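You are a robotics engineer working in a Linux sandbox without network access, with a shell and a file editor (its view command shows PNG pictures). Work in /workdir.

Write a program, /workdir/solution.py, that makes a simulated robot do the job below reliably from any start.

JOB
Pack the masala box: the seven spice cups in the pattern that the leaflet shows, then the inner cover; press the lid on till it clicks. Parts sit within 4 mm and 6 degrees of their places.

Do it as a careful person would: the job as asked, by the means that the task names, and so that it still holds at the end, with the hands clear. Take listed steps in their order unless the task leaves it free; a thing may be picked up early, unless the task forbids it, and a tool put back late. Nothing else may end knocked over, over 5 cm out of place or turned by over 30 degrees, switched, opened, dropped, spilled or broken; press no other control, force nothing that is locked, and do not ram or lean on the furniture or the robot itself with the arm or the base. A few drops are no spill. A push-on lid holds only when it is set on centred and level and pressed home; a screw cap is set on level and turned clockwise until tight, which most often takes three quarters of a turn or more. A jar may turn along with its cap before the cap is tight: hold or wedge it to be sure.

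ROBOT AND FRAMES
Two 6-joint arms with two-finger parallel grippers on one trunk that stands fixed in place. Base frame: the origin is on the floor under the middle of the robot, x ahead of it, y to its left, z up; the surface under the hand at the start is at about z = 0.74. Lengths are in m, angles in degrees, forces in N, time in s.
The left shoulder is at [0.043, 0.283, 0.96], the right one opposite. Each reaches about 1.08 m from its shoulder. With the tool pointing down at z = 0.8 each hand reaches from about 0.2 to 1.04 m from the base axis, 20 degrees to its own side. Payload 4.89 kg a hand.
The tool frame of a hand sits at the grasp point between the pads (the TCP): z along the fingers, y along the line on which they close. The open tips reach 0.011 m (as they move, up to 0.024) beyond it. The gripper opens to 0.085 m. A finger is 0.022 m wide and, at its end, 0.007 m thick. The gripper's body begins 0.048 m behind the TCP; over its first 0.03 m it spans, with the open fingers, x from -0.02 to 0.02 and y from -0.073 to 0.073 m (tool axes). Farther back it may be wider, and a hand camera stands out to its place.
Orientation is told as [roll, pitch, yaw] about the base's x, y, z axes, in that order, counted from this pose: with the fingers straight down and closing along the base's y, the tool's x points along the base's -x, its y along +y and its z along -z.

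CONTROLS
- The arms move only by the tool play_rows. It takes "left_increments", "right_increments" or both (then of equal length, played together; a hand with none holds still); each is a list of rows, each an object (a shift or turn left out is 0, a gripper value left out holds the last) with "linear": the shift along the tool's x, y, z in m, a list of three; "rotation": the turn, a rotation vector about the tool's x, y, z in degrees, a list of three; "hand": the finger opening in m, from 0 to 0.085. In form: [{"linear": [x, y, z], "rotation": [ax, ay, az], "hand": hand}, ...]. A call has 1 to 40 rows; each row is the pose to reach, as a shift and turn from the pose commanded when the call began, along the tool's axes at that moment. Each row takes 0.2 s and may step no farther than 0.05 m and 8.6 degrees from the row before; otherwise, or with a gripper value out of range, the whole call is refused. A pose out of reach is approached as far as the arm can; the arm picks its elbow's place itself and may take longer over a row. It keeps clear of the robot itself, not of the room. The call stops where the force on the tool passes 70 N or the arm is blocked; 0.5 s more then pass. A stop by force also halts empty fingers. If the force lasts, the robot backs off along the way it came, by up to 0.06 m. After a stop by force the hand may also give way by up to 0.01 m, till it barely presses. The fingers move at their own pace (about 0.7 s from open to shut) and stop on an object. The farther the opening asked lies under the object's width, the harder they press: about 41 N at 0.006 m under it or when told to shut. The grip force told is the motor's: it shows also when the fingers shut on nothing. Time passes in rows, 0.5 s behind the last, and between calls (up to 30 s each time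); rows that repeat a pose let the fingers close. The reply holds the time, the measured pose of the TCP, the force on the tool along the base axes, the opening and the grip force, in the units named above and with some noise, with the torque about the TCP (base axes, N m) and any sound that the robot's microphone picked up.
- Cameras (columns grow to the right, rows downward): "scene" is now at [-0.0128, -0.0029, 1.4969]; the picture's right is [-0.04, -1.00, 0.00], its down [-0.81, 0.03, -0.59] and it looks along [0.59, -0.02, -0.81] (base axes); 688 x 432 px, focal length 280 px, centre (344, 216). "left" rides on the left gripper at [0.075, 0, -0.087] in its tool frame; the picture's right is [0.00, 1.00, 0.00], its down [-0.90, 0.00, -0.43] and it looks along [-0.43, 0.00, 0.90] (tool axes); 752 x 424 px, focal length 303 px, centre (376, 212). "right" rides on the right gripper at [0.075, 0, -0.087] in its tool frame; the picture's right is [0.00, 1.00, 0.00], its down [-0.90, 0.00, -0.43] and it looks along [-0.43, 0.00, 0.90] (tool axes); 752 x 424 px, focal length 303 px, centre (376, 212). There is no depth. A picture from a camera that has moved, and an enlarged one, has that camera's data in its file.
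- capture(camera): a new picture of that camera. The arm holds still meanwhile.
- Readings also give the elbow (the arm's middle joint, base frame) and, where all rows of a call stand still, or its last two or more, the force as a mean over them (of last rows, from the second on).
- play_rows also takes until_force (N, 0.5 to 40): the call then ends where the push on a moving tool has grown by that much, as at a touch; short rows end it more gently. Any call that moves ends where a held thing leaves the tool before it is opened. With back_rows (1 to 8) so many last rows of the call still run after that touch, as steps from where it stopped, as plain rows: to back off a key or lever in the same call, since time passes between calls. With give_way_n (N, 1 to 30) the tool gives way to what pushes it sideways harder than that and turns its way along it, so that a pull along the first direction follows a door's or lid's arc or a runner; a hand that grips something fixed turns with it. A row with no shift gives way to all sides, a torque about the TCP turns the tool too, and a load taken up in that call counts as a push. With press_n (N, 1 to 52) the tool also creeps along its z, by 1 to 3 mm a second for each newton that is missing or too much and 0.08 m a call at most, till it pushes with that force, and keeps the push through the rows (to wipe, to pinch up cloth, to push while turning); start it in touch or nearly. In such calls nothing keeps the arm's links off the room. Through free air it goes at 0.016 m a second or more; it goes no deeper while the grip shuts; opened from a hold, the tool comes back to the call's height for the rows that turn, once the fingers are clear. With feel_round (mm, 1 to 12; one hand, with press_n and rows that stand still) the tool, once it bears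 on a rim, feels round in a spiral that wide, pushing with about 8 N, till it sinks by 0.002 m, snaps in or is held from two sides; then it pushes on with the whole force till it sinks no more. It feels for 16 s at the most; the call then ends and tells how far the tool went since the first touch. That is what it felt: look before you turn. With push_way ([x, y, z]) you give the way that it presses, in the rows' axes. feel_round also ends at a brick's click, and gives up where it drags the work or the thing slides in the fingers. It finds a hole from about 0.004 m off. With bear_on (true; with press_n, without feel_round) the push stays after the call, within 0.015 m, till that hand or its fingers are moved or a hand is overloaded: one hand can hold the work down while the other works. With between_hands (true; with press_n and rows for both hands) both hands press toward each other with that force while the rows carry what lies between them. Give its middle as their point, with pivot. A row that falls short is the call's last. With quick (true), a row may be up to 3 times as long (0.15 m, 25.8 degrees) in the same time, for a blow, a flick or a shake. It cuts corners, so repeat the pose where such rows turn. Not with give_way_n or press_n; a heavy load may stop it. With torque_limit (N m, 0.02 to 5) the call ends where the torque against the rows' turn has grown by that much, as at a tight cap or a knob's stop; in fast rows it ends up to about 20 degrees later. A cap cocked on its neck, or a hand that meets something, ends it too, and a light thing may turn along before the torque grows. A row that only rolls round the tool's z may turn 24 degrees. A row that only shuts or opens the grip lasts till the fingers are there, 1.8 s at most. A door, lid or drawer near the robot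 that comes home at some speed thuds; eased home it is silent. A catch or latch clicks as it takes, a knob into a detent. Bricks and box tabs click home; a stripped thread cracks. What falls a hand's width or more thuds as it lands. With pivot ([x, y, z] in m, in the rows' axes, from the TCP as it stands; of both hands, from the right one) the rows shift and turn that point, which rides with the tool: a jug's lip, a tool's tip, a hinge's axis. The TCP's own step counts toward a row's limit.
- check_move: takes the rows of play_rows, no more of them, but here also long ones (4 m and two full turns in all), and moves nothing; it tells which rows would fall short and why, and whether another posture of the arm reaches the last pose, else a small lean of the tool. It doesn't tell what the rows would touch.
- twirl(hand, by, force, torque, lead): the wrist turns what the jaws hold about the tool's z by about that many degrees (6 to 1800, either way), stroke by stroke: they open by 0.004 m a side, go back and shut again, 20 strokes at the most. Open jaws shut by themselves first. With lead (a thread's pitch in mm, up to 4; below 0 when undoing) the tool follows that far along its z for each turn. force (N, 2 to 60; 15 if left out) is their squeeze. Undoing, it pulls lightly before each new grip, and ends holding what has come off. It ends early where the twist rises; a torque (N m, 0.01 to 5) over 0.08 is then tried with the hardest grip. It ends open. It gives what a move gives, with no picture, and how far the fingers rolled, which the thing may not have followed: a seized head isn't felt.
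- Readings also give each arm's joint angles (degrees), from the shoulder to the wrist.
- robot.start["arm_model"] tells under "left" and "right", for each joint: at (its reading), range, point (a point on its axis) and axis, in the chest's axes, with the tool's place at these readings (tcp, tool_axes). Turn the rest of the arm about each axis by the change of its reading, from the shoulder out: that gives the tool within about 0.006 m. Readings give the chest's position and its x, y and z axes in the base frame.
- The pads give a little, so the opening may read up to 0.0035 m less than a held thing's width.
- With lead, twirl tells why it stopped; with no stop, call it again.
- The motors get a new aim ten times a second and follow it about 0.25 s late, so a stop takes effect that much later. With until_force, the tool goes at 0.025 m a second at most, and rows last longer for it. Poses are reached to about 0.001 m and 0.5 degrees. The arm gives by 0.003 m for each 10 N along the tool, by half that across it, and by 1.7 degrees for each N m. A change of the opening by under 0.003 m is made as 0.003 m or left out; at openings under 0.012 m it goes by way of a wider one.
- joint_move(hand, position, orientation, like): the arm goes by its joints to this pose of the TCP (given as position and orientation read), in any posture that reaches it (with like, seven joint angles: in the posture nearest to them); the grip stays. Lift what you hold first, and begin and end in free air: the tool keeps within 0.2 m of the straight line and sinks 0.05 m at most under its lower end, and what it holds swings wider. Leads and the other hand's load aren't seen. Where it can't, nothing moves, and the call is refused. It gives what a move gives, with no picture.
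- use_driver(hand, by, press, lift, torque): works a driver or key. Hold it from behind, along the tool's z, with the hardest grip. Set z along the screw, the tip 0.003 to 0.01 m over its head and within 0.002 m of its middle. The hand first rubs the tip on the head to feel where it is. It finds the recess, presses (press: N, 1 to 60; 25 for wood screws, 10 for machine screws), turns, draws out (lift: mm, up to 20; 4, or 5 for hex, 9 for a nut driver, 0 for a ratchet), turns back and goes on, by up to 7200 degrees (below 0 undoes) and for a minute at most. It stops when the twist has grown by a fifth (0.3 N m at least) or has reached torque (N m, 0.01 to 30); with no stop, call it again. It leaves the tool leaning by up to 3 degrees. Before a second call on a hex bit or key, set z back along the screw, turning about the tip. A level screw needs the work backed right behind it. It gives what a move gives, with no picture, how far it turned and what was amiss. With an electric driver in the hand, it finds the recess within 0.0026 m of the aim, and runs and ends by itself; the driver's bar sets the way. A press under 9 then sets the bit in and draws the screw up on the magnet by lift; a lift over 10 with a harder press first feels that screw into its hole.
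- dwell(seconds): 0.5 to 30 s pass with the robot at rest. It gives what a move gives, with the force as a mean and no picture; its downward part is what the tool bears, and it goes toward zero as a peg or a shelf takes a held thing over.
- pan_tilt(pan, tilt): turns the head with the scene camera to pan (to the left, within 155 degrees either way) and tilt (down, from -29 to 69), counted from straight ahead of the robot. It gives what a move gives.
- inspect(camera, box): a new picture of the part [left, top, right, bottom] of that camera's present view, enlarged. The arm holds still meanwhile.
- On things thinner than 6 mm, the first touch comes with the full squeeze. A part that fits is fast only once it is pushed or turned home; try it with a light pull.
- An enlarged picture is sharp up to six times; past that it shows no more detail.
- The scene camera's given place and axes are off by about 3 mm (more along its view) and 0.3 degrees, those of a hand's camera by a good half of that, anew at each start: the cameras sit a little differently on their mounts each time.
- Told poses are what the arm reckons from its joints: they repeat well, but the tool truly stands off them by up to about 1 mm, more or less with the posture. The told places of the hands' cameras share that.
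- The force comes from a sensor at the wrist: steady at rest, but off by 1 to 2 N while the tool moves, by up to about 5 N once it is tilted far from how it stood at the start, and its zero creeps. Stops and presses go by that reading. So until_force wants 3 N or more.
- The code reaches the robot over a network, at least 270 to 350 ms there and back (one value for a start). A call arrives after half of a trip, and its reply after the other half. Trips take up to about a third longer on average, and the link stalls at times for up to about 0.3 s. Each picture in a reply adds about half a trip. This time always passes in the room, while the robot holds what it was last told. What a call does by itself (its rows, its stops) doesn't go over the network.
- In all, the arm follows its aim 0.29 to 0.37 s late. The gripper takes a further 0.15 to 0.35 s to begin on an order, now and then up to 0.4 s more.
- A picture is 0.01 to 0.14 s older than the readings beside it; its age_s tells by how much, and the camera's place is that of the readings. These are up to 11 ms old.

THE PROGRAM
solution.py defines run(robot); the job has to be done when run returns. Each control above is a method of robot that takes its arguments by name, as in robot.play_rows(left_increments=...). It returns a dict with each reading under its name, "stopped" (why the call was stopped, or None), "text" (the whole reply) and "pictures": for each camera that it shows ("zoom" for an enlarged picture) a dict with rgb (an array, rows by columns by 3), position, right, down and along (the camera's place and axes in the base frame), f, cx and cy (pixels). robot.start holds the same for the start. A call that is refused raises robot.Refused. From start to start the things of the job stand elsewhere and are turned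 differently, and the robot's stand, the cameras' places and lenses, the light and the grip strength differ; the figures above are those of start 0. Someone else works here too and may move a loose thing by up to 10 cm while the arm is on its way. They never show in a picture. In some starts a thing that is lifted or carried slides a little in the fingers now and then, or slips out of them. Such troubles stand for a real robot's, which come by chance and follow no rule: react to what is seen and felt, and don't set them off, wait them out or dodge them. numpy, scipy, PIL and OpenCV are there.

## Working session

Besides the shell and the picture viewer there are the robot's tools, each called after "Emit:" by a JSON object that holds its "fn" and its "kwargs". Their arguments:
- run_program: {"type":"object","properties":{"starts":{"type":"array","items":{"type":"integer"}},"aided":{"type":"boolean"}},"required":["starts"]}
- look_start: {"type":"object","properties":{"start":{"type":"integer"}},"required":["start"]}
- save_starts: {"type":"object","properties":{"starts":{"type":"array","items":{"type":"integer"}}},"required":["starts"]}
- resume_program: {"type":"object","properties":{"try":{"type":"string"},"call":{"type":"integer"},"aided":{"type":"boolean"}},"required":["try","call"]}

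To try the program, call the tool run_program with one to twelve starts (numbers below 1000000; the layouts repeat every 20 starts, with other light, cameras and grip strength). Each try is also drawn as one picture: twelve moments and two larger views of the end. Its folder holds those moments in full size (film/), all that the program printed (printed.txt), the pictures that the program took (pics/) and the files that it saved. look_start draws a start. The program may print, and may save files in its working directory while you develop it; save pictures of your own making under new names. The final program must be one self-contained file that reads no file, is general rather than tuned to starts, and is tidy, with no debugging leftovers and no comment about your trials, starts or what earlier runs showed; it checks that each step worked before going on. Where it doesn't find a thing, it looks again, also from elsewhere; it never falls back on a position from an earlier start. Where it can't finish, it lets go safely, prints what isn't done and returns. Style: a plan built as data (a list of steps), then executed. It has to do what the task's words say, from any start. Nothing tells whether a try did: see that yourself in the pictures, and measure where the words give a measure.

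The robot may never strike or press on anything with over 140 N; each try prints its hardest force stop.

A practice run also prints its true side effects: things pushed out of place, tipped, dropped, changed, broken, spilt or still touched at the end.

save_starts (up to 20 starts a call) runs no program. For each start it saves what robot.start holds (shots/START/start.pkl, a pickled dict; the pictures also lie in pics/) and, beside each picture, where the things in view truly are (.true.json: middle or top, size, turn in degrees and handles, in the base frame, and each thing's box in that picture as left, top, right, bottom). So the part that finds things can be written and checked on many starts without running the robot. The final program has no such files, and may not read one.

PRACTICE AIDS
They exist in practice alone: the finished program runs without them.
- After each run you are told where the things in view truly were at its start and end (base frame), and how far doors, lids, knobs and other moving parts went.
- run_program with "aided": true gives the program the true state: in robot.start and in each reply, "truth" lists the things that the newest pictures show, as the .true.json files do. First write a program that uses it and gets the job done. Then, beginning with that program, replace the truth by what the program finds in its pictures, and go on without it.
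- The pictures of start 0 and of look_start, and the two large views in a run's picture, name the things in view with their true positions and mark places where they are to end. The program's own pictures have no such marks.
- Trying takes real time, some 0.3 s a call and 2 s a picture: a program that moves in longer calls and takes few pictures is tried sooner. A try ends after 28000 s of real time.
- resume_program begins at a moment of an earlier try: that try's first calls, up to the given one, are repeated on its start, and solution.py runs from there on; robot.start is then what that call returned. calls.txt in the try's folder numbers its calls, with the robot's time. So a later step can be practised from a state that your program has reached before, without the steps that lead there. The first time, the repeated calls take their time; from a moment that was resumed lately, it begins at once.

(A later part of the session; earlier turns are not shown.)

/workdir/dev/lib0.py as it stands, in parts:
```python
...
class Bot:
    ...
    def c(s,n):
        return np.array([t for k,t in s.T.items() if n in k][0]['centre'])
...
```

Emit:
{"fn": "run_program", "kwargs": {"starts": [4,10,11,12,15,16], "aided": true}}

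```text
start 4: the program ran to its end; ended at 372 s after 204 calls; force stops 0; side effects: none; picture: runs/008_start4/film.png
truly, at the start (base frame, m): round masala box middle [0.786, -0.084, 0.764], turned -88.0 degrees; turmeric cup middle [0.635, -0.338, 0.758], turned -173.0 degrees; chilli powder cup middle [0.564, -0.014, 0.758], turned -16.0 degrees; mustard seed cup middle [0.603, -0.237, 0.758], turned -25.0 degrees; salt cup middle [0.597, 0.33, 0.758], turned 125.0 degrees; cardamom cup middle [0.828, -0.228, 0.758], turned -89.0 degrees; cumin cup middle [0.687, 0.066, 0.758], turned -69.0 degrees; coriander seed cup middle [0.768, -0.518, 0.758], turned -38.0 degrees; white-rimmed inner cover middle [0.933, -0.447, 0.749], turned 0.0 degrees; domed masala box lid middle [0.864, 0.134, 0.763], turned -89.0 degrees
truly, at the end (base frame, m): round masala box middle [0.887, -0.14, 0.764], turned -94.0 degrees; turmeric cup middle [0.886, -0.148, 0.762], turned 154.0 degrees; chilli powder cup middle [0.884, -0.151, 0.797], turned -41.0 degrees; mustard seed cup middle [0.862, -0.161, 0.819], turned 85.0 degrees; salt cup middle [0.864, -0.085, 0.762], turned 58.0 degrees; cardamom cup middle [0.828, -0.134, 0.762], turned -96.0 degrees; cumin cup middle [0.852, -0.19, 0.762], turned -26.0 degrees; coriander seed cup middle [0.908, -0.197, 0.762], turned -86.0 degrees; white-rimmed inner cover middle [0.82, -0.267, 0.779], turned -35.0 degrees; domed masala box lid middle [0.864, -0.025, 0.792], turned -91.0 degrees

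start 10: the program crashed; ended at 342 s after 188 calls; force stops 0; side effects: none; picture: runs/008_start10/film.png
truly, at the start (base frame, m): round masala box middle [0.824, 0.005, 0.764], turned -85.0 degrees; turmeric cup middle [0.618, -0.031, 0.758], turned 50.0 degrees; chilli powder cup middle [0.642, 0.164, 0.758], turned 107.0 degrees; mustard seed cup middle [0.827, -0.178, 0.758], turned -75.0 degrees; salt cup middle [0.618, 0.329, 0.758], turned -126.0 degrees; cardamom cup middle [0.523, -0.228, 0.758], turned 122.0 degrees; cumin cup middle [0.592, 0.057, 0.758], turned 168.0 degrees; coriander seed cup middle [0.524, -0.087, 0.758], turned 78.0 degrees; white-rimmed inner cover middle [0.896, -0.375, 0.749], turned 92.0 degrees; domed masala box lid middle [0.808, 0.25, 0.763], turned -88.0 degrees
truly, at the end (base frame, m): round masala box middle [0.824, 0.005, 0.764], turned -85.0 degrees; turmeric cup middle [0.825, 0.005, 0.762], turned 50.0 degrees; chilli powder cup middle [0.882, 0.005, 0.762], turned 108.0 degrees; mustard seed cup middle [0.853, 0.057, 0.762], turned -15.0 degrees; salt cup middle [0.794, 0.056, 0.762], turned 175.0 degrees; cardamom cup middle [0.765, 0.005, 0.762], turned 122.0 degrees; cumin cup middle [0.794, -0.046, 0.762], turned -133.0 degrees; coriander seed cup middle [0.856, -0.045, 0.762], turned 19.0 degrees; white-rimmed inner cover middle [0.824, 0.005, 0.789], turned 92.0 degrees; domed masala box lid middle [0.807, 0.25, 0.763], turned -88.0 degrees; masala box leaflet middle [1.074, 0.015, 0.873], turned -91.0 degrees
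Traceback (most recent call last):
  File "solution.py", line 61, in run
    try: job(b,robot)
         ~~~^^^^^^^^^
  File "solution.py", line 117, in job
    r=b.go(h,[q[0],q[1],p[2]+0.02],ori(0),step=0.002,until_force=4); b.show(h,'   set'); print(snd(r)); b.shot(h,'set '+n); print(b.t(n))
  File "solution.py", line 24, in go
    return s.note(s.r.play_rows(**{h+'_increments':s.rows(h,p,R,hand,step,hold)},**kw))
                  ~~~~~~~~~~~~~^^^^^^^^^^^^^^^^^^^^^^^^^^^^^^^^^^^^^^^^^^^^^^^^^^^^^^^
Refused: the rows must be a list of 1 to 40 entries

start 11: the program ran to its end; ended at 340 s after 198 calls; force stops 0; side effects: none; picture: runs/008_start11/film.png
truly, at the start (base frame, m): round masala box middle [0.679, -0.002, 0.764], turned -91.0 degrees; turmeric cup middle [0.818, -0.025, 0.758], turned 86.0 degrees; chilli powder cup middle [0.531, 0.005, 0.758], turned 125.0 degrees; mustard seed cup middle [0.439, -0.041, 0.758], turned -110.0 degrees; salt cup middle [0.403, 0.157, 0.758], turned 13.0 degrees; cardamom cup middle [0.575, -0.311, 0.758], turned 165.0 degrees; cumin cup middle [0.563, 0.232, 0.758], turned 100.0 degrees; coriander seed cup middle [0.758, -0.398, 0.758], turned -101.0 degrees; white-rimmed inner cover middle [0.746, -0.232, 0.749], turned -92.0 degrees; domed masala box lid middle [0.728, 0.261, 0.763], turned -104.0 degrees
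truly, at the end (base frame, m): round masala box middle [0.679, -0.002, 0.764], turned -91.0 degrees; turmeric cup middle [0.679, -0.004, 0.762], turned 87.0 degrees; chilli powder cup middle [0.738, 0.0, 0.762], turned 124.0 degrees; mustard seed cup middle [0.709, 0.049, 0.762], turned -51.0 degrees; salt cup middle [0.649, 0.049, 0.762], turned -47.0 degrees; cardamom cup middle [0.62, -0.003, 0.762], turned 165.0 degrees; cumin cup middle [0.649, -0.053, 0.762], turned 162.0 degrees; coriander seed cup middle [0.709, -0.053, 0.762], turned -161.0 degrees; white-rimmed inner cover middle [0.679, -0.002, 0.789], turned -91.0 degrees; domed masala box lid middle [0.679, -0.002, 0.803], turned -104.0 degrees

start 12: the program ran to its end; ended at 352 s after 198 calls; force stops 0; side effects: none; picture: runs/008_start12/film.png
truly, at the start (base frame, m): round masala box middle [0.714, -0.097, 0.764], turned 9.0 degrees; turmeric cup middle [0.446, -0.414, 0.758], turned -4.0 degrees; chilli powder cup middle [0.549, -0.115, 0.758], turned 134.0 degrees; mustard seed cup middle [0.547, -0.274, 0.758], turned -58.0 degrees; salt cup middle [0.515, 0.224, 0.758], turned -175.0 degrees; cardamom cup middle [0.705, -0.497, 0.758], turned -85.0 degrees; cumin cup middle [0.698, 0.312, 0.758], turned 108.0 degrees; coriander seed cup middle [0.533, -0.425, 0.758], turned 4.0 degrees; white-rimmed inner cover middle [0.726, -0.327, 0.749], turned -85.0 degrees; domed masala box lid middle [0.753, 0.138, 0.763], turned -81.0 degrees
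truly, at the end (base frame, m): round masala box middle [0.714, -0.097, 0.764], turned 9.0 degrees; turmeric cup middle [0.714, -0.1, 0.762], turned -5.0 degrees; chilli powder cup middle [0.773, -0.097, 0.762], turned 135.0 degrees; mustard seed cup middle [0.743, -0.047, 0.762], turned 2.0 degrees; salt cup middle [0.685, -0.046, 0.762], turned 124.0 degrees; cardamom cup middle [0.655, -0.098, 0.762], turned -85.0 degrees; cumin cup middle [0.686, -0.149, 0.762], turned 167.0 degrees; coriander seed cup middle [0.744, -0.148, 0.762], turned -57.0 degrees; white-rimmed inner cover middle [0.713, -0.098, 0.789], turned -85.0 degrees; domed masala box lid middle [0.714, -0.097, 0.803], turned -81.0 degrees

start 15: the program ran to its end; ended at 355 s after 200 calls; force stops 0; side effects: none; picture: runs/008_start15/film.png
truly, at the start (base frame, m): round masala box middle [0.709, -0.161, 0.764], turned 81.0 degrees; turmeric cup middle [0.532, -0.26, 0.758], turned -29.0 degrees; chilli powder cup middle [0.603, 0.128, 0.758], turned 26.0 degrees; mustard seed cup middle [0.415, -0.367, 0.758], turned -41.0 degrees; salt cup middle [0.498, 0.258, 0.758], turned 78.0 degrees; cardamom cup middle [0.519, -0.354, 0.758], turned -18.0 degrees; cumin cup middle [0.496, -0.046, 0.758], turned 47.0 degrees; coriander seed cup middle [0.733, -0.608, 0.758], turned 180.0 degrees; white-rimmed inner cover middle [0.732, -0.383, 0.749], turned -175.0 degrees; domed masala box lid middle [0.753, 0.071, 0.763], turned -89.0 degrees; masala box leaflet middle [0.966, -0.152, 0.873], turned -90.0 degrees
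truly, at the end (base frame, m): round masala box middle [0.71, -0.162, 0.764], turned 81.0 degrees; turmeric cup middle [0.709, -0.161, 0.762], turned -29.0 degrees; chilli powder cup middle [0.769, -0.161, 0.762], turned 26.0 degrees; mustard seed cup middle [0.738, -0.11, 0.762], turned 19.0 degrees; salt cup middle [0.68, -0.11, 0.762], turned 18.0 degrees; cardamom cup middle [0.649, -0.16, 0.762], turned -18.0 degrees; cumin cup middle [0.68, -0.213, 0.762], turned 107.0 degrees; coriander seed cup middle [0.739, -0.212, 0.762], turned 120.0 degrees; white-rimmed inner cover middle [0.709, -0.161, 0.789], turned -175.0 degrees; domed masala box lid middle [0.71, -0.162, 0.803], turned -86.0 degrees

start 16: the program ran to its end; ended at 363 s after 198 calls; force stops 0; side effects: none; picture: runs/008_start16/film.png
truly, at the start (base frame, m): round masala box middle [0.638, 0.064, 0.764], turned -89.0 degrees; turmeric cup middle [0.558, -0.122, 0.758], turned -39.0 degrees; chilli powder cup middle [0.553, 0.251, 0.758], turned -153.0 degrees; mustard seed cup middle [0.532, -0.31, 0.758], turned -139.0 degrees; salt cup middle [0.408, 0.075, 0.758], turned 94.0 degrees; cardamom cup middle [0.692, -0.095, 0.758], turned -119.0 degrees; cumin cup middle [0.739, 0.422, 0.758], turned -40.0 degrees; coriander seed cup middle [0.448, -0.066, 0.758], turned -174.0 degrees; white-rimmed inner cover middle [0.75, -0.25, 0.749], turned 3.0 degrees; domed masala box lid middle [0.534, 0.472, 0.763], turned -109.0 degrees
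truly, at the end (base frame, m): round masala box middle [0.638, 0.064, 0.764], turned -89.0 degrees; turmeric cup middle [0.638, 0.063, 0.762], turned -39.0 degrees; chilli powder cup middle [0.698, 0.065, 0.762], turned -152.0 degrees; mustard seed cup middle [0.667, 0.115, 0.762], turned -80.0 degrees; salt cup middle [0.609, 0.116, 0.762], turned 34.0 degrees; cardamom cup middle [0.578, 0.064, 0.762], turned -119.0 degrees; cumin cup middle [0.609, 0.013, 0.762], turned 22.0 degrees; coriander seed cup middle [0.668, 0.013, 0.762], turned 124.0 degrees; white-rimmed inner cover middle [0.639, 0.064, 0.789], turned 4.0 degrees; domed masala box lid middle [0.638, 0.064, 0.803], turned -109.0 degrees
```

```bash
cd /workdir; grep -H -E "MOVED|LOST|heard|left the|leaves|floor" runs/008_*/out.txt | cut -c1-170; echo; head -30 runs/008_start4/out.txt | cut -c1-200; echo; tail -12 runs/008_start10/out.txt | cut -c1-250
```

```text
runs/008_start10/out.txt:floor t 31.7 [0.8243, 0.0047, 0.768] [0.1, 0.0, 0.1] F [-1.0, 0.1, 1.8] M [0.03, -0.1, 0.01] op 0.0221 g 0.0 stop stopped in row 9 (left hand): t
runs/008_start10/out.txt:floor t 59.3 [0.824, 0.005, 0.7679] [0.0, 0.0, -0.1] F [-0.3, -0.3, 1.2] M [0.03, 0.0, -0.01] op 0.0221 g 0.1 stop stopped in row 10 (right hand)
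runs/008_start10/out.txt:['stopped in row 5 (left hand): the held thing left the tool; the commanded pose is now the measured one']
runs/008_start11/out.txt:floor t 30.9 [0.6788, -0.0017, 0.768] [0.0, 0.0, -0.3] F [-0.7, 0.1, 0.4] M [-0.02, -0.08, 0.01] op 0.0224 g 0.0 stop stopped in row 9 (left hand
runs/008_start11/out.txt:floor t 57.3 [0.6788, -0.0023, 0.7685] [-0.3, 0.1, 0.1] F [0.0, -0.1, 0.6] M [0.0, -0.01, 0.01] op 0.022 g 0.2 stop stopped in row 9 (right hand)
runs/008_start11/out.txt:['heard: snap']
runs/008_start12/out.txt:floor t 32.6 [0.7144, -0.0978, 0.7681] [0.0, 0.0, 0.1] F [-0.3, 0.4, 0.6] M [-0.04, 0.0, 0.01] op 0.0219 g 0.2 stop stopped in row 9 (left hand):
runs/008_start12/out.txt:floor t 59.9 [0.7139, -0.0968, 0.7688] [-0.1, 0.0, 0.1] F [-0.3, -0.2, 0.5] M [0.05, -0.04, 0.01] op 0.0216 g 0.0 stop stopped in row 9 (right ha
runs/008_start12/out.txt:['heard: snap']
runs/008_start15/out.txt:floor t 32.6 [0.7087, -0.1611, 0.7675] [-0.1, 0.0, -0.3] F [0.0, 0.4, 0.6] M [-0.06, 0.02, 0.02] op 0.0219 g 0.0 stop stopped in row 9 (left hand
runs/008_start15/out.txt:floor t 59.6 [0.7092, -0.1611, 0.7684] [0.2, 0.3, 0.1] F [-0.3, 0.6, 0.8] M [-0.1, -0.04, 0.01] op 0.0216 g 0.2 stop stopped in row 9 (right hand
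runs/008_start15/out.txt:['heard: snap']
runs/008_start16/out.txt:floor t 32.5 [0.6377, 0.0638, 0.7673] [0.0, -0.3, 0.0] F [-0.2, -0.3, 0.6] M [0.03, -0.03, 0.02] op 0.0224 g 0.1 stop stopped in row 10 (left han
runs/008_start16/out.txt:floor t 60.2 [0.6381, 0.0641, 0.7674] [0.0, 0.0, 0.0] F [0.3, -0.5, 0.4] M [0.05, 0.01, 0.02] op 0.0216 g 0.1 stop stopped in row 10 (right hand)
runs/008_start16/out.txt:['heard: snap']
runs/008_start4/out.txt:floor t 33.2 [0.7867, -0.0842, 0.7683] [-0.1, -0.2, 0.1] F [0.8, 0.4, 1.5] M [-0.03, 0.07, 0.02] op 0.0221 g 0.0 stop stopped in row 9 (left hand)
runs/008_start4/out.txt:floor t 61.3 [0.8422, -0.0594, 0.7677] [-0.1, 0.1, -0.1] F [0.5, 0.3, 0.8] M [-0.06, 0.05, 0.01] op 0.0216 g 0.1 stop stopped in row 8 (right hand

floor t 33.2 [0.7867, -0.0842, 0.7683] [-0.1, -0.2, 0.1] F [0.8, 0.4, 1.5] M [-0.03, 0.07, 0.02] op 0.0221 g 0.0 stop stopped in row 9 (left hand): the force on the tool changed 
floor t 61.3 [0.8422, -0.0594, 0.7677] [-0.1, 0.1, -0.1] F [0.5, 0.3, 0.8] M [-0.06, 0.05, 0.01] op 0.0216 g 0.1 stop stopped in row 8 (right hand): the force on the tool changed
turmeric right off [  0.4   0.3 -35.3] 2 [  0.1  -0.4 -36. ] 2 op 0.0395 [-0.1, -0.2, -0.6]
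   set t 88.4 [0.8418, -0.0589, 0.7995] [-0.1, -0.1, 0.3] F [0.2, 0.5, -0.3] M [-0.06, 0.02, 0.02] op 0.0395 g 0.1 stop 
   err [0. 0.] ([0.842, -0.059, 0.764], 2, [0.745, 0.783])
   err [0. 1.] ([0.842, -0.058, 0.762], 0, [0.744, 0.78])
chilli left off [  0.    0.4 -35.2] 1 [ -0.3  -0.1 -35.1] 1 op 0.0395 [-0.2, 0.1, -0.1]
   set t 118.4 [0.8477, -0.0501, 0.8529] [-0.2, -0.3, 0.1] F [0.1, 0.0, -0.2] M [-0.01, 0.01, 0.0] op 0.0395 g 0.2 stop 
   err [-53.   9.] ([0.848, -0.05, 0.817], 1, [0.799, 0.836])
   err [-61.  -1.] ([0.84, -0.06, 0.793], 23, [0.763, 0.823])
coriander right off [ -0.2   0.  -34.4] 2 [ -0.5  -0.4 -34.5] 2 op 0.0395 [0.1, -0.4, 0.0]
   set t 150.3 [0.8715, -0.11, 0.7983] [0.3, -0.3, -60.3] F [0.1, 0.1, 0.1] M [-0.01, 0.03, 0.0] op 0.0395 g 0.1 stop 
   err [0.5 0.1] ([0.872, -0.11, 0.763], 2, [0.744, 0.783])
   err [0.5 0.1] ([0.872, -0.11, 0.762], 0, [0.744, 0.78])
cumin left off [  0.2   0.1 -36.1] 1 [  0.4   0.4 -35.8] 2 op 0.04 [0.4, 0.2, -0.1]
   set t 181.8 [0.8124, -0.111, 0.8024] [-0.2, 0.0, 60.0] F [0.6, 0.5, 1.4] M [-0.07, 0.06, 0.0] op 0.0392 g 0.0 stop stopped in row 12 (left hand): the force on the tool changed
   err [4.5 8.1] ([0.817, -0.102, 0.762], 0, [0.744, 0.78])
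   err [10.5  4.1] ([0.823, -0.106, 0.762], 0, [0.744, 0.78])
cardamom right off [  0.4   0.5 -34.9] 0 [  0.3   0.2 -35. ] 0 op 0.0395 [-0.2, 0.1, -0.6]
   set t 212.6 [0.7831, -0.0598, 0.7983] [0.0, -0.1, -0.1] F [-0.4, 0.0, 0.2] M [0.0, -0.06, 0.02] op 0.0395 g 0.1 stop 
   err [ 0. -0.] ([0.783, -0.059, 0.763], 1, [0.745, 0.782])
   err [ 0. -1.] ([0.783, -0.06, 0.762], 0, [0.744, 0.78])
salt left off [  0.   -0.1 -35.8] 2 [  0.2   0.2 -35.2] 2 op 0.04 [-0.1, 0.6, -0.3]
   set t 243.6 [0.8125, -0.0082, 0.7991] [0.2, 0.0, -60.0] F [-0.4, 0.7, -0.1] M [-0.04, -0.03, 0.01] op 0.04 g 0.1 stop 
   err [ 0.5 -0.1] ([0.813, -0.008, 0.764], 2, [0.745, 0.783])
   err [ 0.5 -0.1] ([0.813, -0.008, 0.762], 0, [0.744, 0.78])
mustard right off [ -0.5   0.  -35.9] 0 [ -1.9  -0.5 -34.5] 2 op 0.04 [-1.6, -1.0, 2.8]
   set t 273.2 [0.8735, -0.0076, 0.8583] [-0.5, 0.1, 59.8] F [0.0, -0.1, 0.8] M [-0.05, 0.08, -0.01] op 0.0392 g 0.0 stop stopped in row 2 (right hand): the force on the tool changed
   err [-0.5 -0.1] ([0.871, -0.008, 0.824], 4, [0.803, 0.845])
   err [-1.5 -1.1] ([0.87, -0.009, 0.823], 2, [0.804, 0.843])

[]
inner cover right off [ -0.1   0.2 -20. ] [ -0.4   0.4 -20.5] ([0.823, 0.005, 0.819], 1, [0.809, 0.83])
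   set t 304.9 [0.8245, 0.0048, 0.8093] [0.0, 0.1, -0.1] F [-0.2, -0.2, 0.4] M [-0.01, -0.04, 0.01] op 0.018 g 20.5 stop stopped in row 13 (right hand): the force on the tool change
["stopped in row 13 (right hand): the force on the tool changed by as much as was asked; the commanded pose now lies on the row's line, as far along as the tool got"]
([0.824, 0.005, 0.789], 0, [0.78, 0.799])
([0.824, 0.005, 0.789], 0, [0.78, 0.799]) ([0.824, 0.005, 0.764], 0, [0.74, 0.789])
touch domed t 329.5 [0.8086, 0.2498, 0.7855] [0.0, 0.2, 0.1] F [0.1, -0.3, 0.3] M [0.05, 0.04, 0.02] op 0.0504 g 0.0 stop 
grip t 332.8 [0.8083, 0.25, 0.7898] [0.0, -0.2, 0.0] F [-0.5, -0.1, 0.8] M [0.27, 0.05, 0.04] op 0.0281 g 20.8 stop 
['stopped in row 5 (left hand): the held thing left the tool; the commanded pose is now the measured one']
held t 334.5 [0.8083, 0.25, 0.8595] [0.0, 0.0, 0.1] F [-0.4, -0.6, 0.2] M [0.09, -0.03, -0.01] op 0.0 g 16.7 stop 
[]
domed left off [ -1.3   0.  -96.5] [-16.7 245.3 -96.4] ([0.807, 0.25, 0.763], 0, [0.74, 0.786])
```

```bash
cd /workdir; for s in 11 12 16; do head -30 runs/008_start$s/out.txt | tail -28 | sed -E 's/ M \[[^]]*\]//; s/op .* stop / /; s/\(\[[^]]*\], /(/' | cut -c1-130 | paste - - - - | sed -E 's/[ \t]+/ /g' | cut -c1-250; echo; done; grep -h -E "^press|snap|   set t 3[0-9][0-9]|touch" runs/008_start1[1256]/out.txt | cut -c1-130 | sed -E 's/ M \[[^]]*\]//'
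```

```text
turmeric right off [ 0.3 -0.2 -36.2] 1 [ 0.3 0.2 -36.4] 1 op 0.04 [0.4, 0.4, -0.1] set t 87.7 [0.6785, -0.0022, 0.7985] [0.3, 0.0, 0.0] F [0.3, 0.8, 0.1] err [-1. 0.] (0, [0.744, 0.78]) err [-1. -2.] (0, [0.744, 0.78])
chilli right off [ 0. 0.4 -36. ] 0 [ 0.4 0.4 -35.6] 0 op 0.0405 [0.1, 0.4, -0.6] set t 110.3 [0.7381, -0.0023, 0.798] [0.1, -0.1, 0.0] F [0.5, -0.2, -0.3] err [0. 0.] (0, [0.744, 0.781]) err [0. 2.] (0, [0.744, 0.78])
coriander right off [ -0.1 0.9 -35.9] 0 [ -0.8 -0.5 -35.8] 1 op 0.04 [0.4, 0.2, -0.5] set t 135.4 [0.7092, -0.053, 0.7986] [0.2, 0.0, -60.0] F [0.4, 0.0, -0.2] err [0.5 0.1] (0, [0.744, 0.781]) err [0.5 1.1] (0, [0.744, 0.78])
cumin left off [ -0.4 0.1 -35.5] 1 [ -0.5 -0.1 -35.5] 0 op 0.0405 [-0.9, -0.2, -1.3] set t 164.1 [0.6497, -0.0526, 0.7977] [0.0, -0.1, 60.0] F [0.1, -0.3, -1.1] err [-0.5 0.1] (0, [0.744, 0.781]) err [-0.5 0.1] (0, [0.744, 0.78])
cardamom right off [ 0.4 0.5 -35.4] 0 [ -0.7 -0.7 -36.4] 0 op 0.04 [0.4, 0.0, -0.8] set t 193.5 [0.6205, -0.0018, 0.7982] [-0.4, 0.0, 0.1] F [0.3, 0.0, -0.7] err [-0. -0.] (1, [0.744, 0.781]) err [-0. -1.] (0, [0.744, 0.78])
salt left off [ -0.3 1. -34.9] 1 [ -0.6 0.1 -35.3] 1 op 0.04 [-0.4, 0.0, -1.5] set t 222.9 [0.6497, 0.0488, 0.7993] [-0.3, 0.3, -60.0] F [-0.2, -0.3, -0.4] err [-0.5 -0.1] (1, [0.745, 0.783]) err [-0.5 -0.1] (0, [0.744, 0.78])
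mustard right off [ -0.6 0.2 -35.8] 1 [ -0.3 0.5 -36.1] 1 op 0.0405 [0.2, -0.3, -0.6] set t 252.6 [0.709, 0.0489, 0.7991] [0.2, -0.1, 59.7] F [-0.1, -0.9, -0.5] err [ 0.5 -0.1] (1, [0.745, 0.781]) err [ 0.5 -0.1] (0, [0.744, 0.78])

turmeric right off [ -0.6 0.4 -35.5] 1 [ 0.1 -0.4 -35.8] 1 op 0.0399 [-0.1, -0.5, -0.4] set t 87.4 [0.7138, -0.0969, 0.7979] [-0.3, -0.2, -0.4] F [-0.2, -0.2, -0.1] err [0. 0.] (1, [0.744, 0.781]) err [-1. -3.] (0, [0.744, 0.78])
chilli right off [ -0.3 0.1 -34.9] 0 [ -0.1 -0.4 -36. ] 0 op 0.0396 [0.0, -0.1, -0.2] set t 110.6 [0.7724, -0.0964, 0.7983] [0.3, 0.2, 0.1] F [0.1, -0.4, -0.2] err [-1. 1.] (0, [0.745, 0.781]) err [-1. 1.] (0, [0.744, 0.78])
coriander right off [ -0.4 -0.4 -36.1] 1 [ -0.5 -1. -35.9] 1 op 0.0399 [-0.3, -0.7, -1.0] set t 137.1 [0.7446, -0.1471, 0.7987] [-0.3, 0.4, -60.3] F [-0.2, -0.1, -0.4] err [0.5 1.1] (1, [0.744, 0.782]) err [0.5 1.1] (0, [0.744, 0.78])
cumin left off [ -0.6 -0.1 -35.1] 1 [ 0.3 0.4 -35.4] 1 op 0.0399 [0.1, 0.5, -0.5] set t 168.5 [0.6852, -0.1487, 0.7982] [-0.3, -0.2, 60.1] F [0.5, 0.1, -0.6] err [0.5 0.1] (1, [0.744, 0.782]) err [1.5 0.1] (0, [0.744, 0.78])
cardamom right off [ 0. 0.3 -35.9] 2 [ 0.4 -0.4 -36.1] 2 op 0.0405 [0.2, -0.8, -0.9] set t 200.1 [0.6546, -0.0974, 0.7986] [0.1, 0.2, -0.2] F [0.0, 0.1, -0.6] err [-1. -0.] (2, [0.744, 0.782]) err [ 0. -0.] (0, [0.744, 0.78])
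salt left off [ -0.6 0.5 -34.8] 0 [ -0.2 0.2 -35.2] 1 op 0.0405 [-0.2, 0.0, -0.1] set t 229.7 [0.6844, -0.0459, 0.7981] [-0.2, -0.2, -60.4] F [0.0, 0.0, -0.9] err [ 0.5 -0.1] (0, [0.745, 0.781]) err [ 0.5 -0.1] (0, [0.744, 0.78])
mustard right off [ 0.2 0.3 -35.9] 1 [ 0.1 0.5 -35. ] 1 op 0.0396 [0.0, -0.3, -0.2] set t 260.5 [0.743, -0.0466, 0.7982] [-0.3, 0.2, 60.3] F [-0.4, -0.4, -0.5] err [-0.5 -1.1] (1, [0.744, 0.781]) err [-0.5 -1.1] (0, [0.744, 0.78])

turmeric right off [ -0.6 -0.1 -35.4] 0 [ -0.3 0.4 -35. ] 0 op 0.0408 [0.0, -0.7, -1.0] set t 87.3 [0.6383, 0.0635, 0.7984] [-0.3, 0.1, 0.0] F [0.0, -0.6, -0.8] err [ 0. -1.] (0, [0.745, 0.782]) err [-1. -1.] (0, [0.744, 0.78])
chilli left off [ 0.3 0.4 -34.7] 0 [ 0.2 0.5 -34.6] 0 op 0.0403 [-0.9, -0.3, -0.8] set t 118.2 [0.6971, 0.0636, 0.7986] [0.3, -0.3, 0.0] F [-0.4, -0.3, -0.1] err [1. 0.] (1, [0.745, 0.782]) err [1. 1.] (0, [0.744, 0.78])
coriander right off [ -1.2 0.1 -34.7] 1 [ -1. 0.3 -35.4] 1 op 0.04 [-0.5, -0.7, -1.2] set t 149.8 [0.6683, 0.0129, 0.7981] [0.1, 0.2, -59.8] F [0.1, -0.6, -0.7] err [-0.5 0.1] (1, [0.744, 0.782]) err [0.5 0.1] (0, [0.744, 0.78])
cumin left off [ 1. 0.1 -34.5] 2 [ 1.4 0.6 -35.8] 1 op 0.04 [-0.2, 0.0, -1.0] set t 182.3 [0.6073, 0.0123, 0.7986] [0.2, 0.2, 60.1] F [-0.7, -0.6, -0.9] err [-0.5 0.1] (1, [0.745, 0.782]) err [-0.5 0.1] (0, [0.744, 0.78])
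cardamom right off [ 0.5 0.1 -36.3] 1 [ 0. -0.3 -36. ] 1 op 0.0397 [-0.1, -0.8, -1.2] set t 213.5 [0.5787, 0.0643, 0.7993] [0.1, -0.2, 0.1] F [-0.2, -0.9, -0.7] err [ 0. -0.] (1, [0.745, 0.782]) err [-2. -0.] (0, [0.744, 0.78])
salt right off [ -0.4 -0.2 -35.2] 1 [ -0.8 -0.2 -35.6] 1 op 0.04 [-0.1, -0.6, -1.0] set t 238.1 [0.6093, 0.1154, 0.7987] [0.1, -0.1, -60.1] F [0.1, -0.5, -0.8] err [0.5 0.9] (1, [0.745, 0.782]) err [0.5 0.9] (0, [0.744, 0.78])
mustard right off [ -0.6 0.4 -35.3] 0 [ -0.5 0.9 -34.4] 0 op 0.0403 [0.3, -1.0, -1.0] set t 266.0 [0.6677, 0.1145, 0.798] [0.0, 0.1, 60.1] F [0.2, -0.5, -0.7] err [-0.5 -0.1] (0, [0.745, 0.782]) err [-0.5 -0.1] (0, [0.744, 0.78])

touch inner cover t 271.1 [0.7453, -0.2322, 0.7662] [-0.2, 0.0, 0.1] F [0.5, -0.8, 1.2] op 0.0405 g 0.1 stop 
touch domed t 308.4 [0.728, 0.2608, 0.7857] [0.0, 0.3, -0.4] F [0.0, 0.3, -1.0] op 0.0504 g 0.1 stop 
   set t 322.2 [0.6794, -0.0018, 0.8307] [0.0, -0.3, 0.1] F [-0.2, -0.2, -1.7] op 0.0272 g 43.3 stop stopped
press 10 t 324.8 [0.6797, -0.002, 0.8302] [0.0, -0.2, 0.1] F [-1.7, 0.9, 9.3] op 0.0272 g 44.1 stop 
press 15 t 327.4 [0.6798, -0.0022, 0.8302] [0.0, -0.2, 0.2] F [-3.1, 2.2, 13.9] op 0.0272 g 43.8 stop 
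press 20 t 330.1 [0.6793, -0.0022, 0.8291] [0.0, -0.3, 0.1] F [-5.3, 3.4, 19.1] op 0.0272 g 43.5 stop 
['heard: snap']
touch inner cover t 279.6 [0.7264, -0.3272, 0.7661] [-0.3, -0.1, -0.3] F [0.4, -0.7, 1.0] op 0.0399 g 0.1 stop
touch domed t 318.3 [0.7531, 0.1385, 0.7852] [-0.1, -0.2, 0.1] F [-0.3, -0.4, 0.5] op 0.0503 g 0.1 stop 
   set t 332.5 [0.7136, -0.0971, 0.831] [0.1, -0.1, 0.1] F [-0.1, -0.3, -0.1] op 0.0275 g 34.7 stop stopped in
press 10 t 335.2 [0.7138, -0.0972, 0.8305] [0.3, 0.1, 0.1] F [-0.4, 0.0, 8.9] op 0.0275 g 34.7 stop 
press 15 t 337.9 [0.7141, -0.0975, 0.8304] [0.3, 0.1, 0.1] F [-1.1, -1.6, 12.6] op 0.0275 g 35.1 stop 
press 20 t 340.6 [0.7138, -0.0975, 0.8293] [0.3, 0.0, 0.1] F [-3.8, 2.6, 18.3] op 0.0275 g 35.0 stop 
['heard: snap']
touch inner cover t 284.5 [0.732, -0.3829, 0.7656] [0.1, -0.2, -0.1] F [0.0, 0.7, 1.3] op 0.04 g 0.0 stop sto
touch domed t 322.3 [0.7531, 0.0707, 0.7851] [0.3, 0.2, 0.4] F [-0.3, 0.1, 0.1] op 0.0505 g 0.0 stop 
   set t 335.9 [0.7104, -0.1616, 0.8316] [-0.2, -0.2, -0.1] F [-1.0, 0.2, 1.2] op 0.0281 g 42.7 stop stopped
press 10 t 338.6 [0.7104, -0.1618, 0.8313] [-0.2, -0.2, -0.1] F [-2.5, 1.5, 9.0] op 0.0281 g 43.1 stop 
press 15 t 341.3 [0.7105, -0.1617, 0.8313] [-0.2, -0.2, -0.1] F [-2.3, -0.4, 12.7] op 0.0281 g 42.5 stop 
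press 20 t 343.9 [0.7101, -0.1617, 0.8302] [-0.2, -0.1, -0.1] F [-3.3, 2.3, 16.2] op 0.0281 g 42.9 stop 
['heard: snap']
touch inner cover t 286.7 [0.7502, -0.2494, 0.7649] [-0.1, 0.1, -0.1] F [0.4, -0.3, 0.8] op 0.04 g 0.0 stop s
   set t 302.3 [0.6382, 0.0641, 0.809] [-0.1, -0.2, 0.3] F [0.5, -0.8, 0.6] op 0.0179 g 36.7 stop stopped in 
touch domed t 328.1 [0.5336, 0.4723, 0.7856] [0.0, 0.0, 0.0] F [-0.2, -0.5, 0.3] op 0.0504 g 0.0 stop 
   set t 344.4 [0.6375, 0.0633, 0.8309] [0.0, 0.0, 0.0] F [-0.5, -0.5, 1.5] op 0.0275 g 37.0 stop stopped in 
press 10 t 347.4 [0.6376, 0.0632, 0.8308] [0.1, -0.1, 0.0] F [-1.2, 0.3, 8.5] op 0.0275 g 36.7 stop 
press 15 t 350.1 [0.6377, 0.0631, 0.8307] [0.1, -0.2, 0.0] F [-0.6, 0.6, 12.9] op 0.0275 g 36.4 stop 
press 20 t 352.9 [0.6374, 0.0632, 0.8294] [0.1, -0.2, 0.0] F [-5.4, -0.2, 19.5] op 0.0275 g 37.1 stop 
['heard: snap']
```

```bash
cd /workdir; cat > dev/data.py <<'E'
import pickle,cv2,numpy as np,glob,re
def load(pat,tag):
    for d in sorted(glob.glob(pat)):
        try: log=pickle.load(open(d+'/log.pkl','rb'))
        except FileNotFoundError: continue
        for e in log:
            if re.search(tag,e['tag']):
                e=dict(e); p=dict(e['pic']); p['rgb']=cv2.imdecode(e['png'],1); e['pic']=p; e['run']=d.split('/')[-1]
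                e['T']={t['name']:t for t in (e.get('truth') or [])}
                yield e
def T(e,n):
    for k,t in e['T'].items():
        if n in k: return t
def samp(p,P):
    D=P-p['position']; z=D@p['along']
    return cv2.remap(p['rgb'],(p['cx']-.5+p['f']*(D@p['right'])/z).astype(np.float32),(p['cy']-.5+p['f']*(D@p['down'])/z).astype(np.float32),cv2.INTER_LINEAR)
E
cat > dev/pol.py <<'E'
import sys; sys.path.insert(0,'dev')
from data import *
def pol(p,c,z,r,w=0.008):
    a=np.radians(np.arange(0,360,1.0)); R=r+np.arange(-w,w,0.0002)
    P=np.stack([c[0]+R[:,None]*np.cos(a),c[1]+R[:,None]*np.sin(a),np.full((len(R),len(a)),z)],-1)
    im=samp(p,P); im[len(R)//2,::6]=(0,255,255); return im
L=[]
for e in load('runs/008_start1[12]','^look .*(chilli|carda|must|salt|cumin|cori)'):
    t=T(e,e['tag'][5:]); L.append(pol(e['pic'],t['centre'],t['foot_top_z'][1],0.028))
for e in list(load('runs/008_start1[12]','^held .*(chilli|carda|must|salt|cumin|cori)'))[:8]:
    t=T(e,e['tag'][5:]); L.append(pol(e['pic'],t['centre'],t['centre'][2]+.018,0.028))
for e in list(load('runs/008_start1[12]','^placed must'))[:8]:
  for n in ('chilli','carda','must','salt'):
    t=T(e,n); L.append(pol(e['pic'],t['centre'],0.780,0.028))
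for e in list(load('runs/008_start1[12]','^calib|over salt|box before'))[::2][:12]:
    t=T(e,'round masala'); L.append(pol(e['pic'],t['centre'],0.789,0.091))
for e in list(load('runs/008_start1[12]','^look inner|held inner')):
    t=T(e,'inner'); L.append(pol(e['pic'],t['centre'],t['foot_top_z'][0]+.004,0.083))
for e in list(load('runs/008_start1[12]','^look domed|held domed')):
    t=T(e,'domed'); L.append(pol(e['pic'],t['centre'],t['foot_top_z'][0]+.012,0.089))
L=[np.pad(i,((0,4),(0,6),(0,0)),constant_values=255) for i in L]
while len(L)%4: L.append(L[0]*0)
cv2.imwrite('view/a.png',np.vstack([np.hstack(L[i:i+4]) for i in range(0,len(L),4)])[:,:,::-1])
E
python3 dev/pol.py
```

```text
(no output)
```

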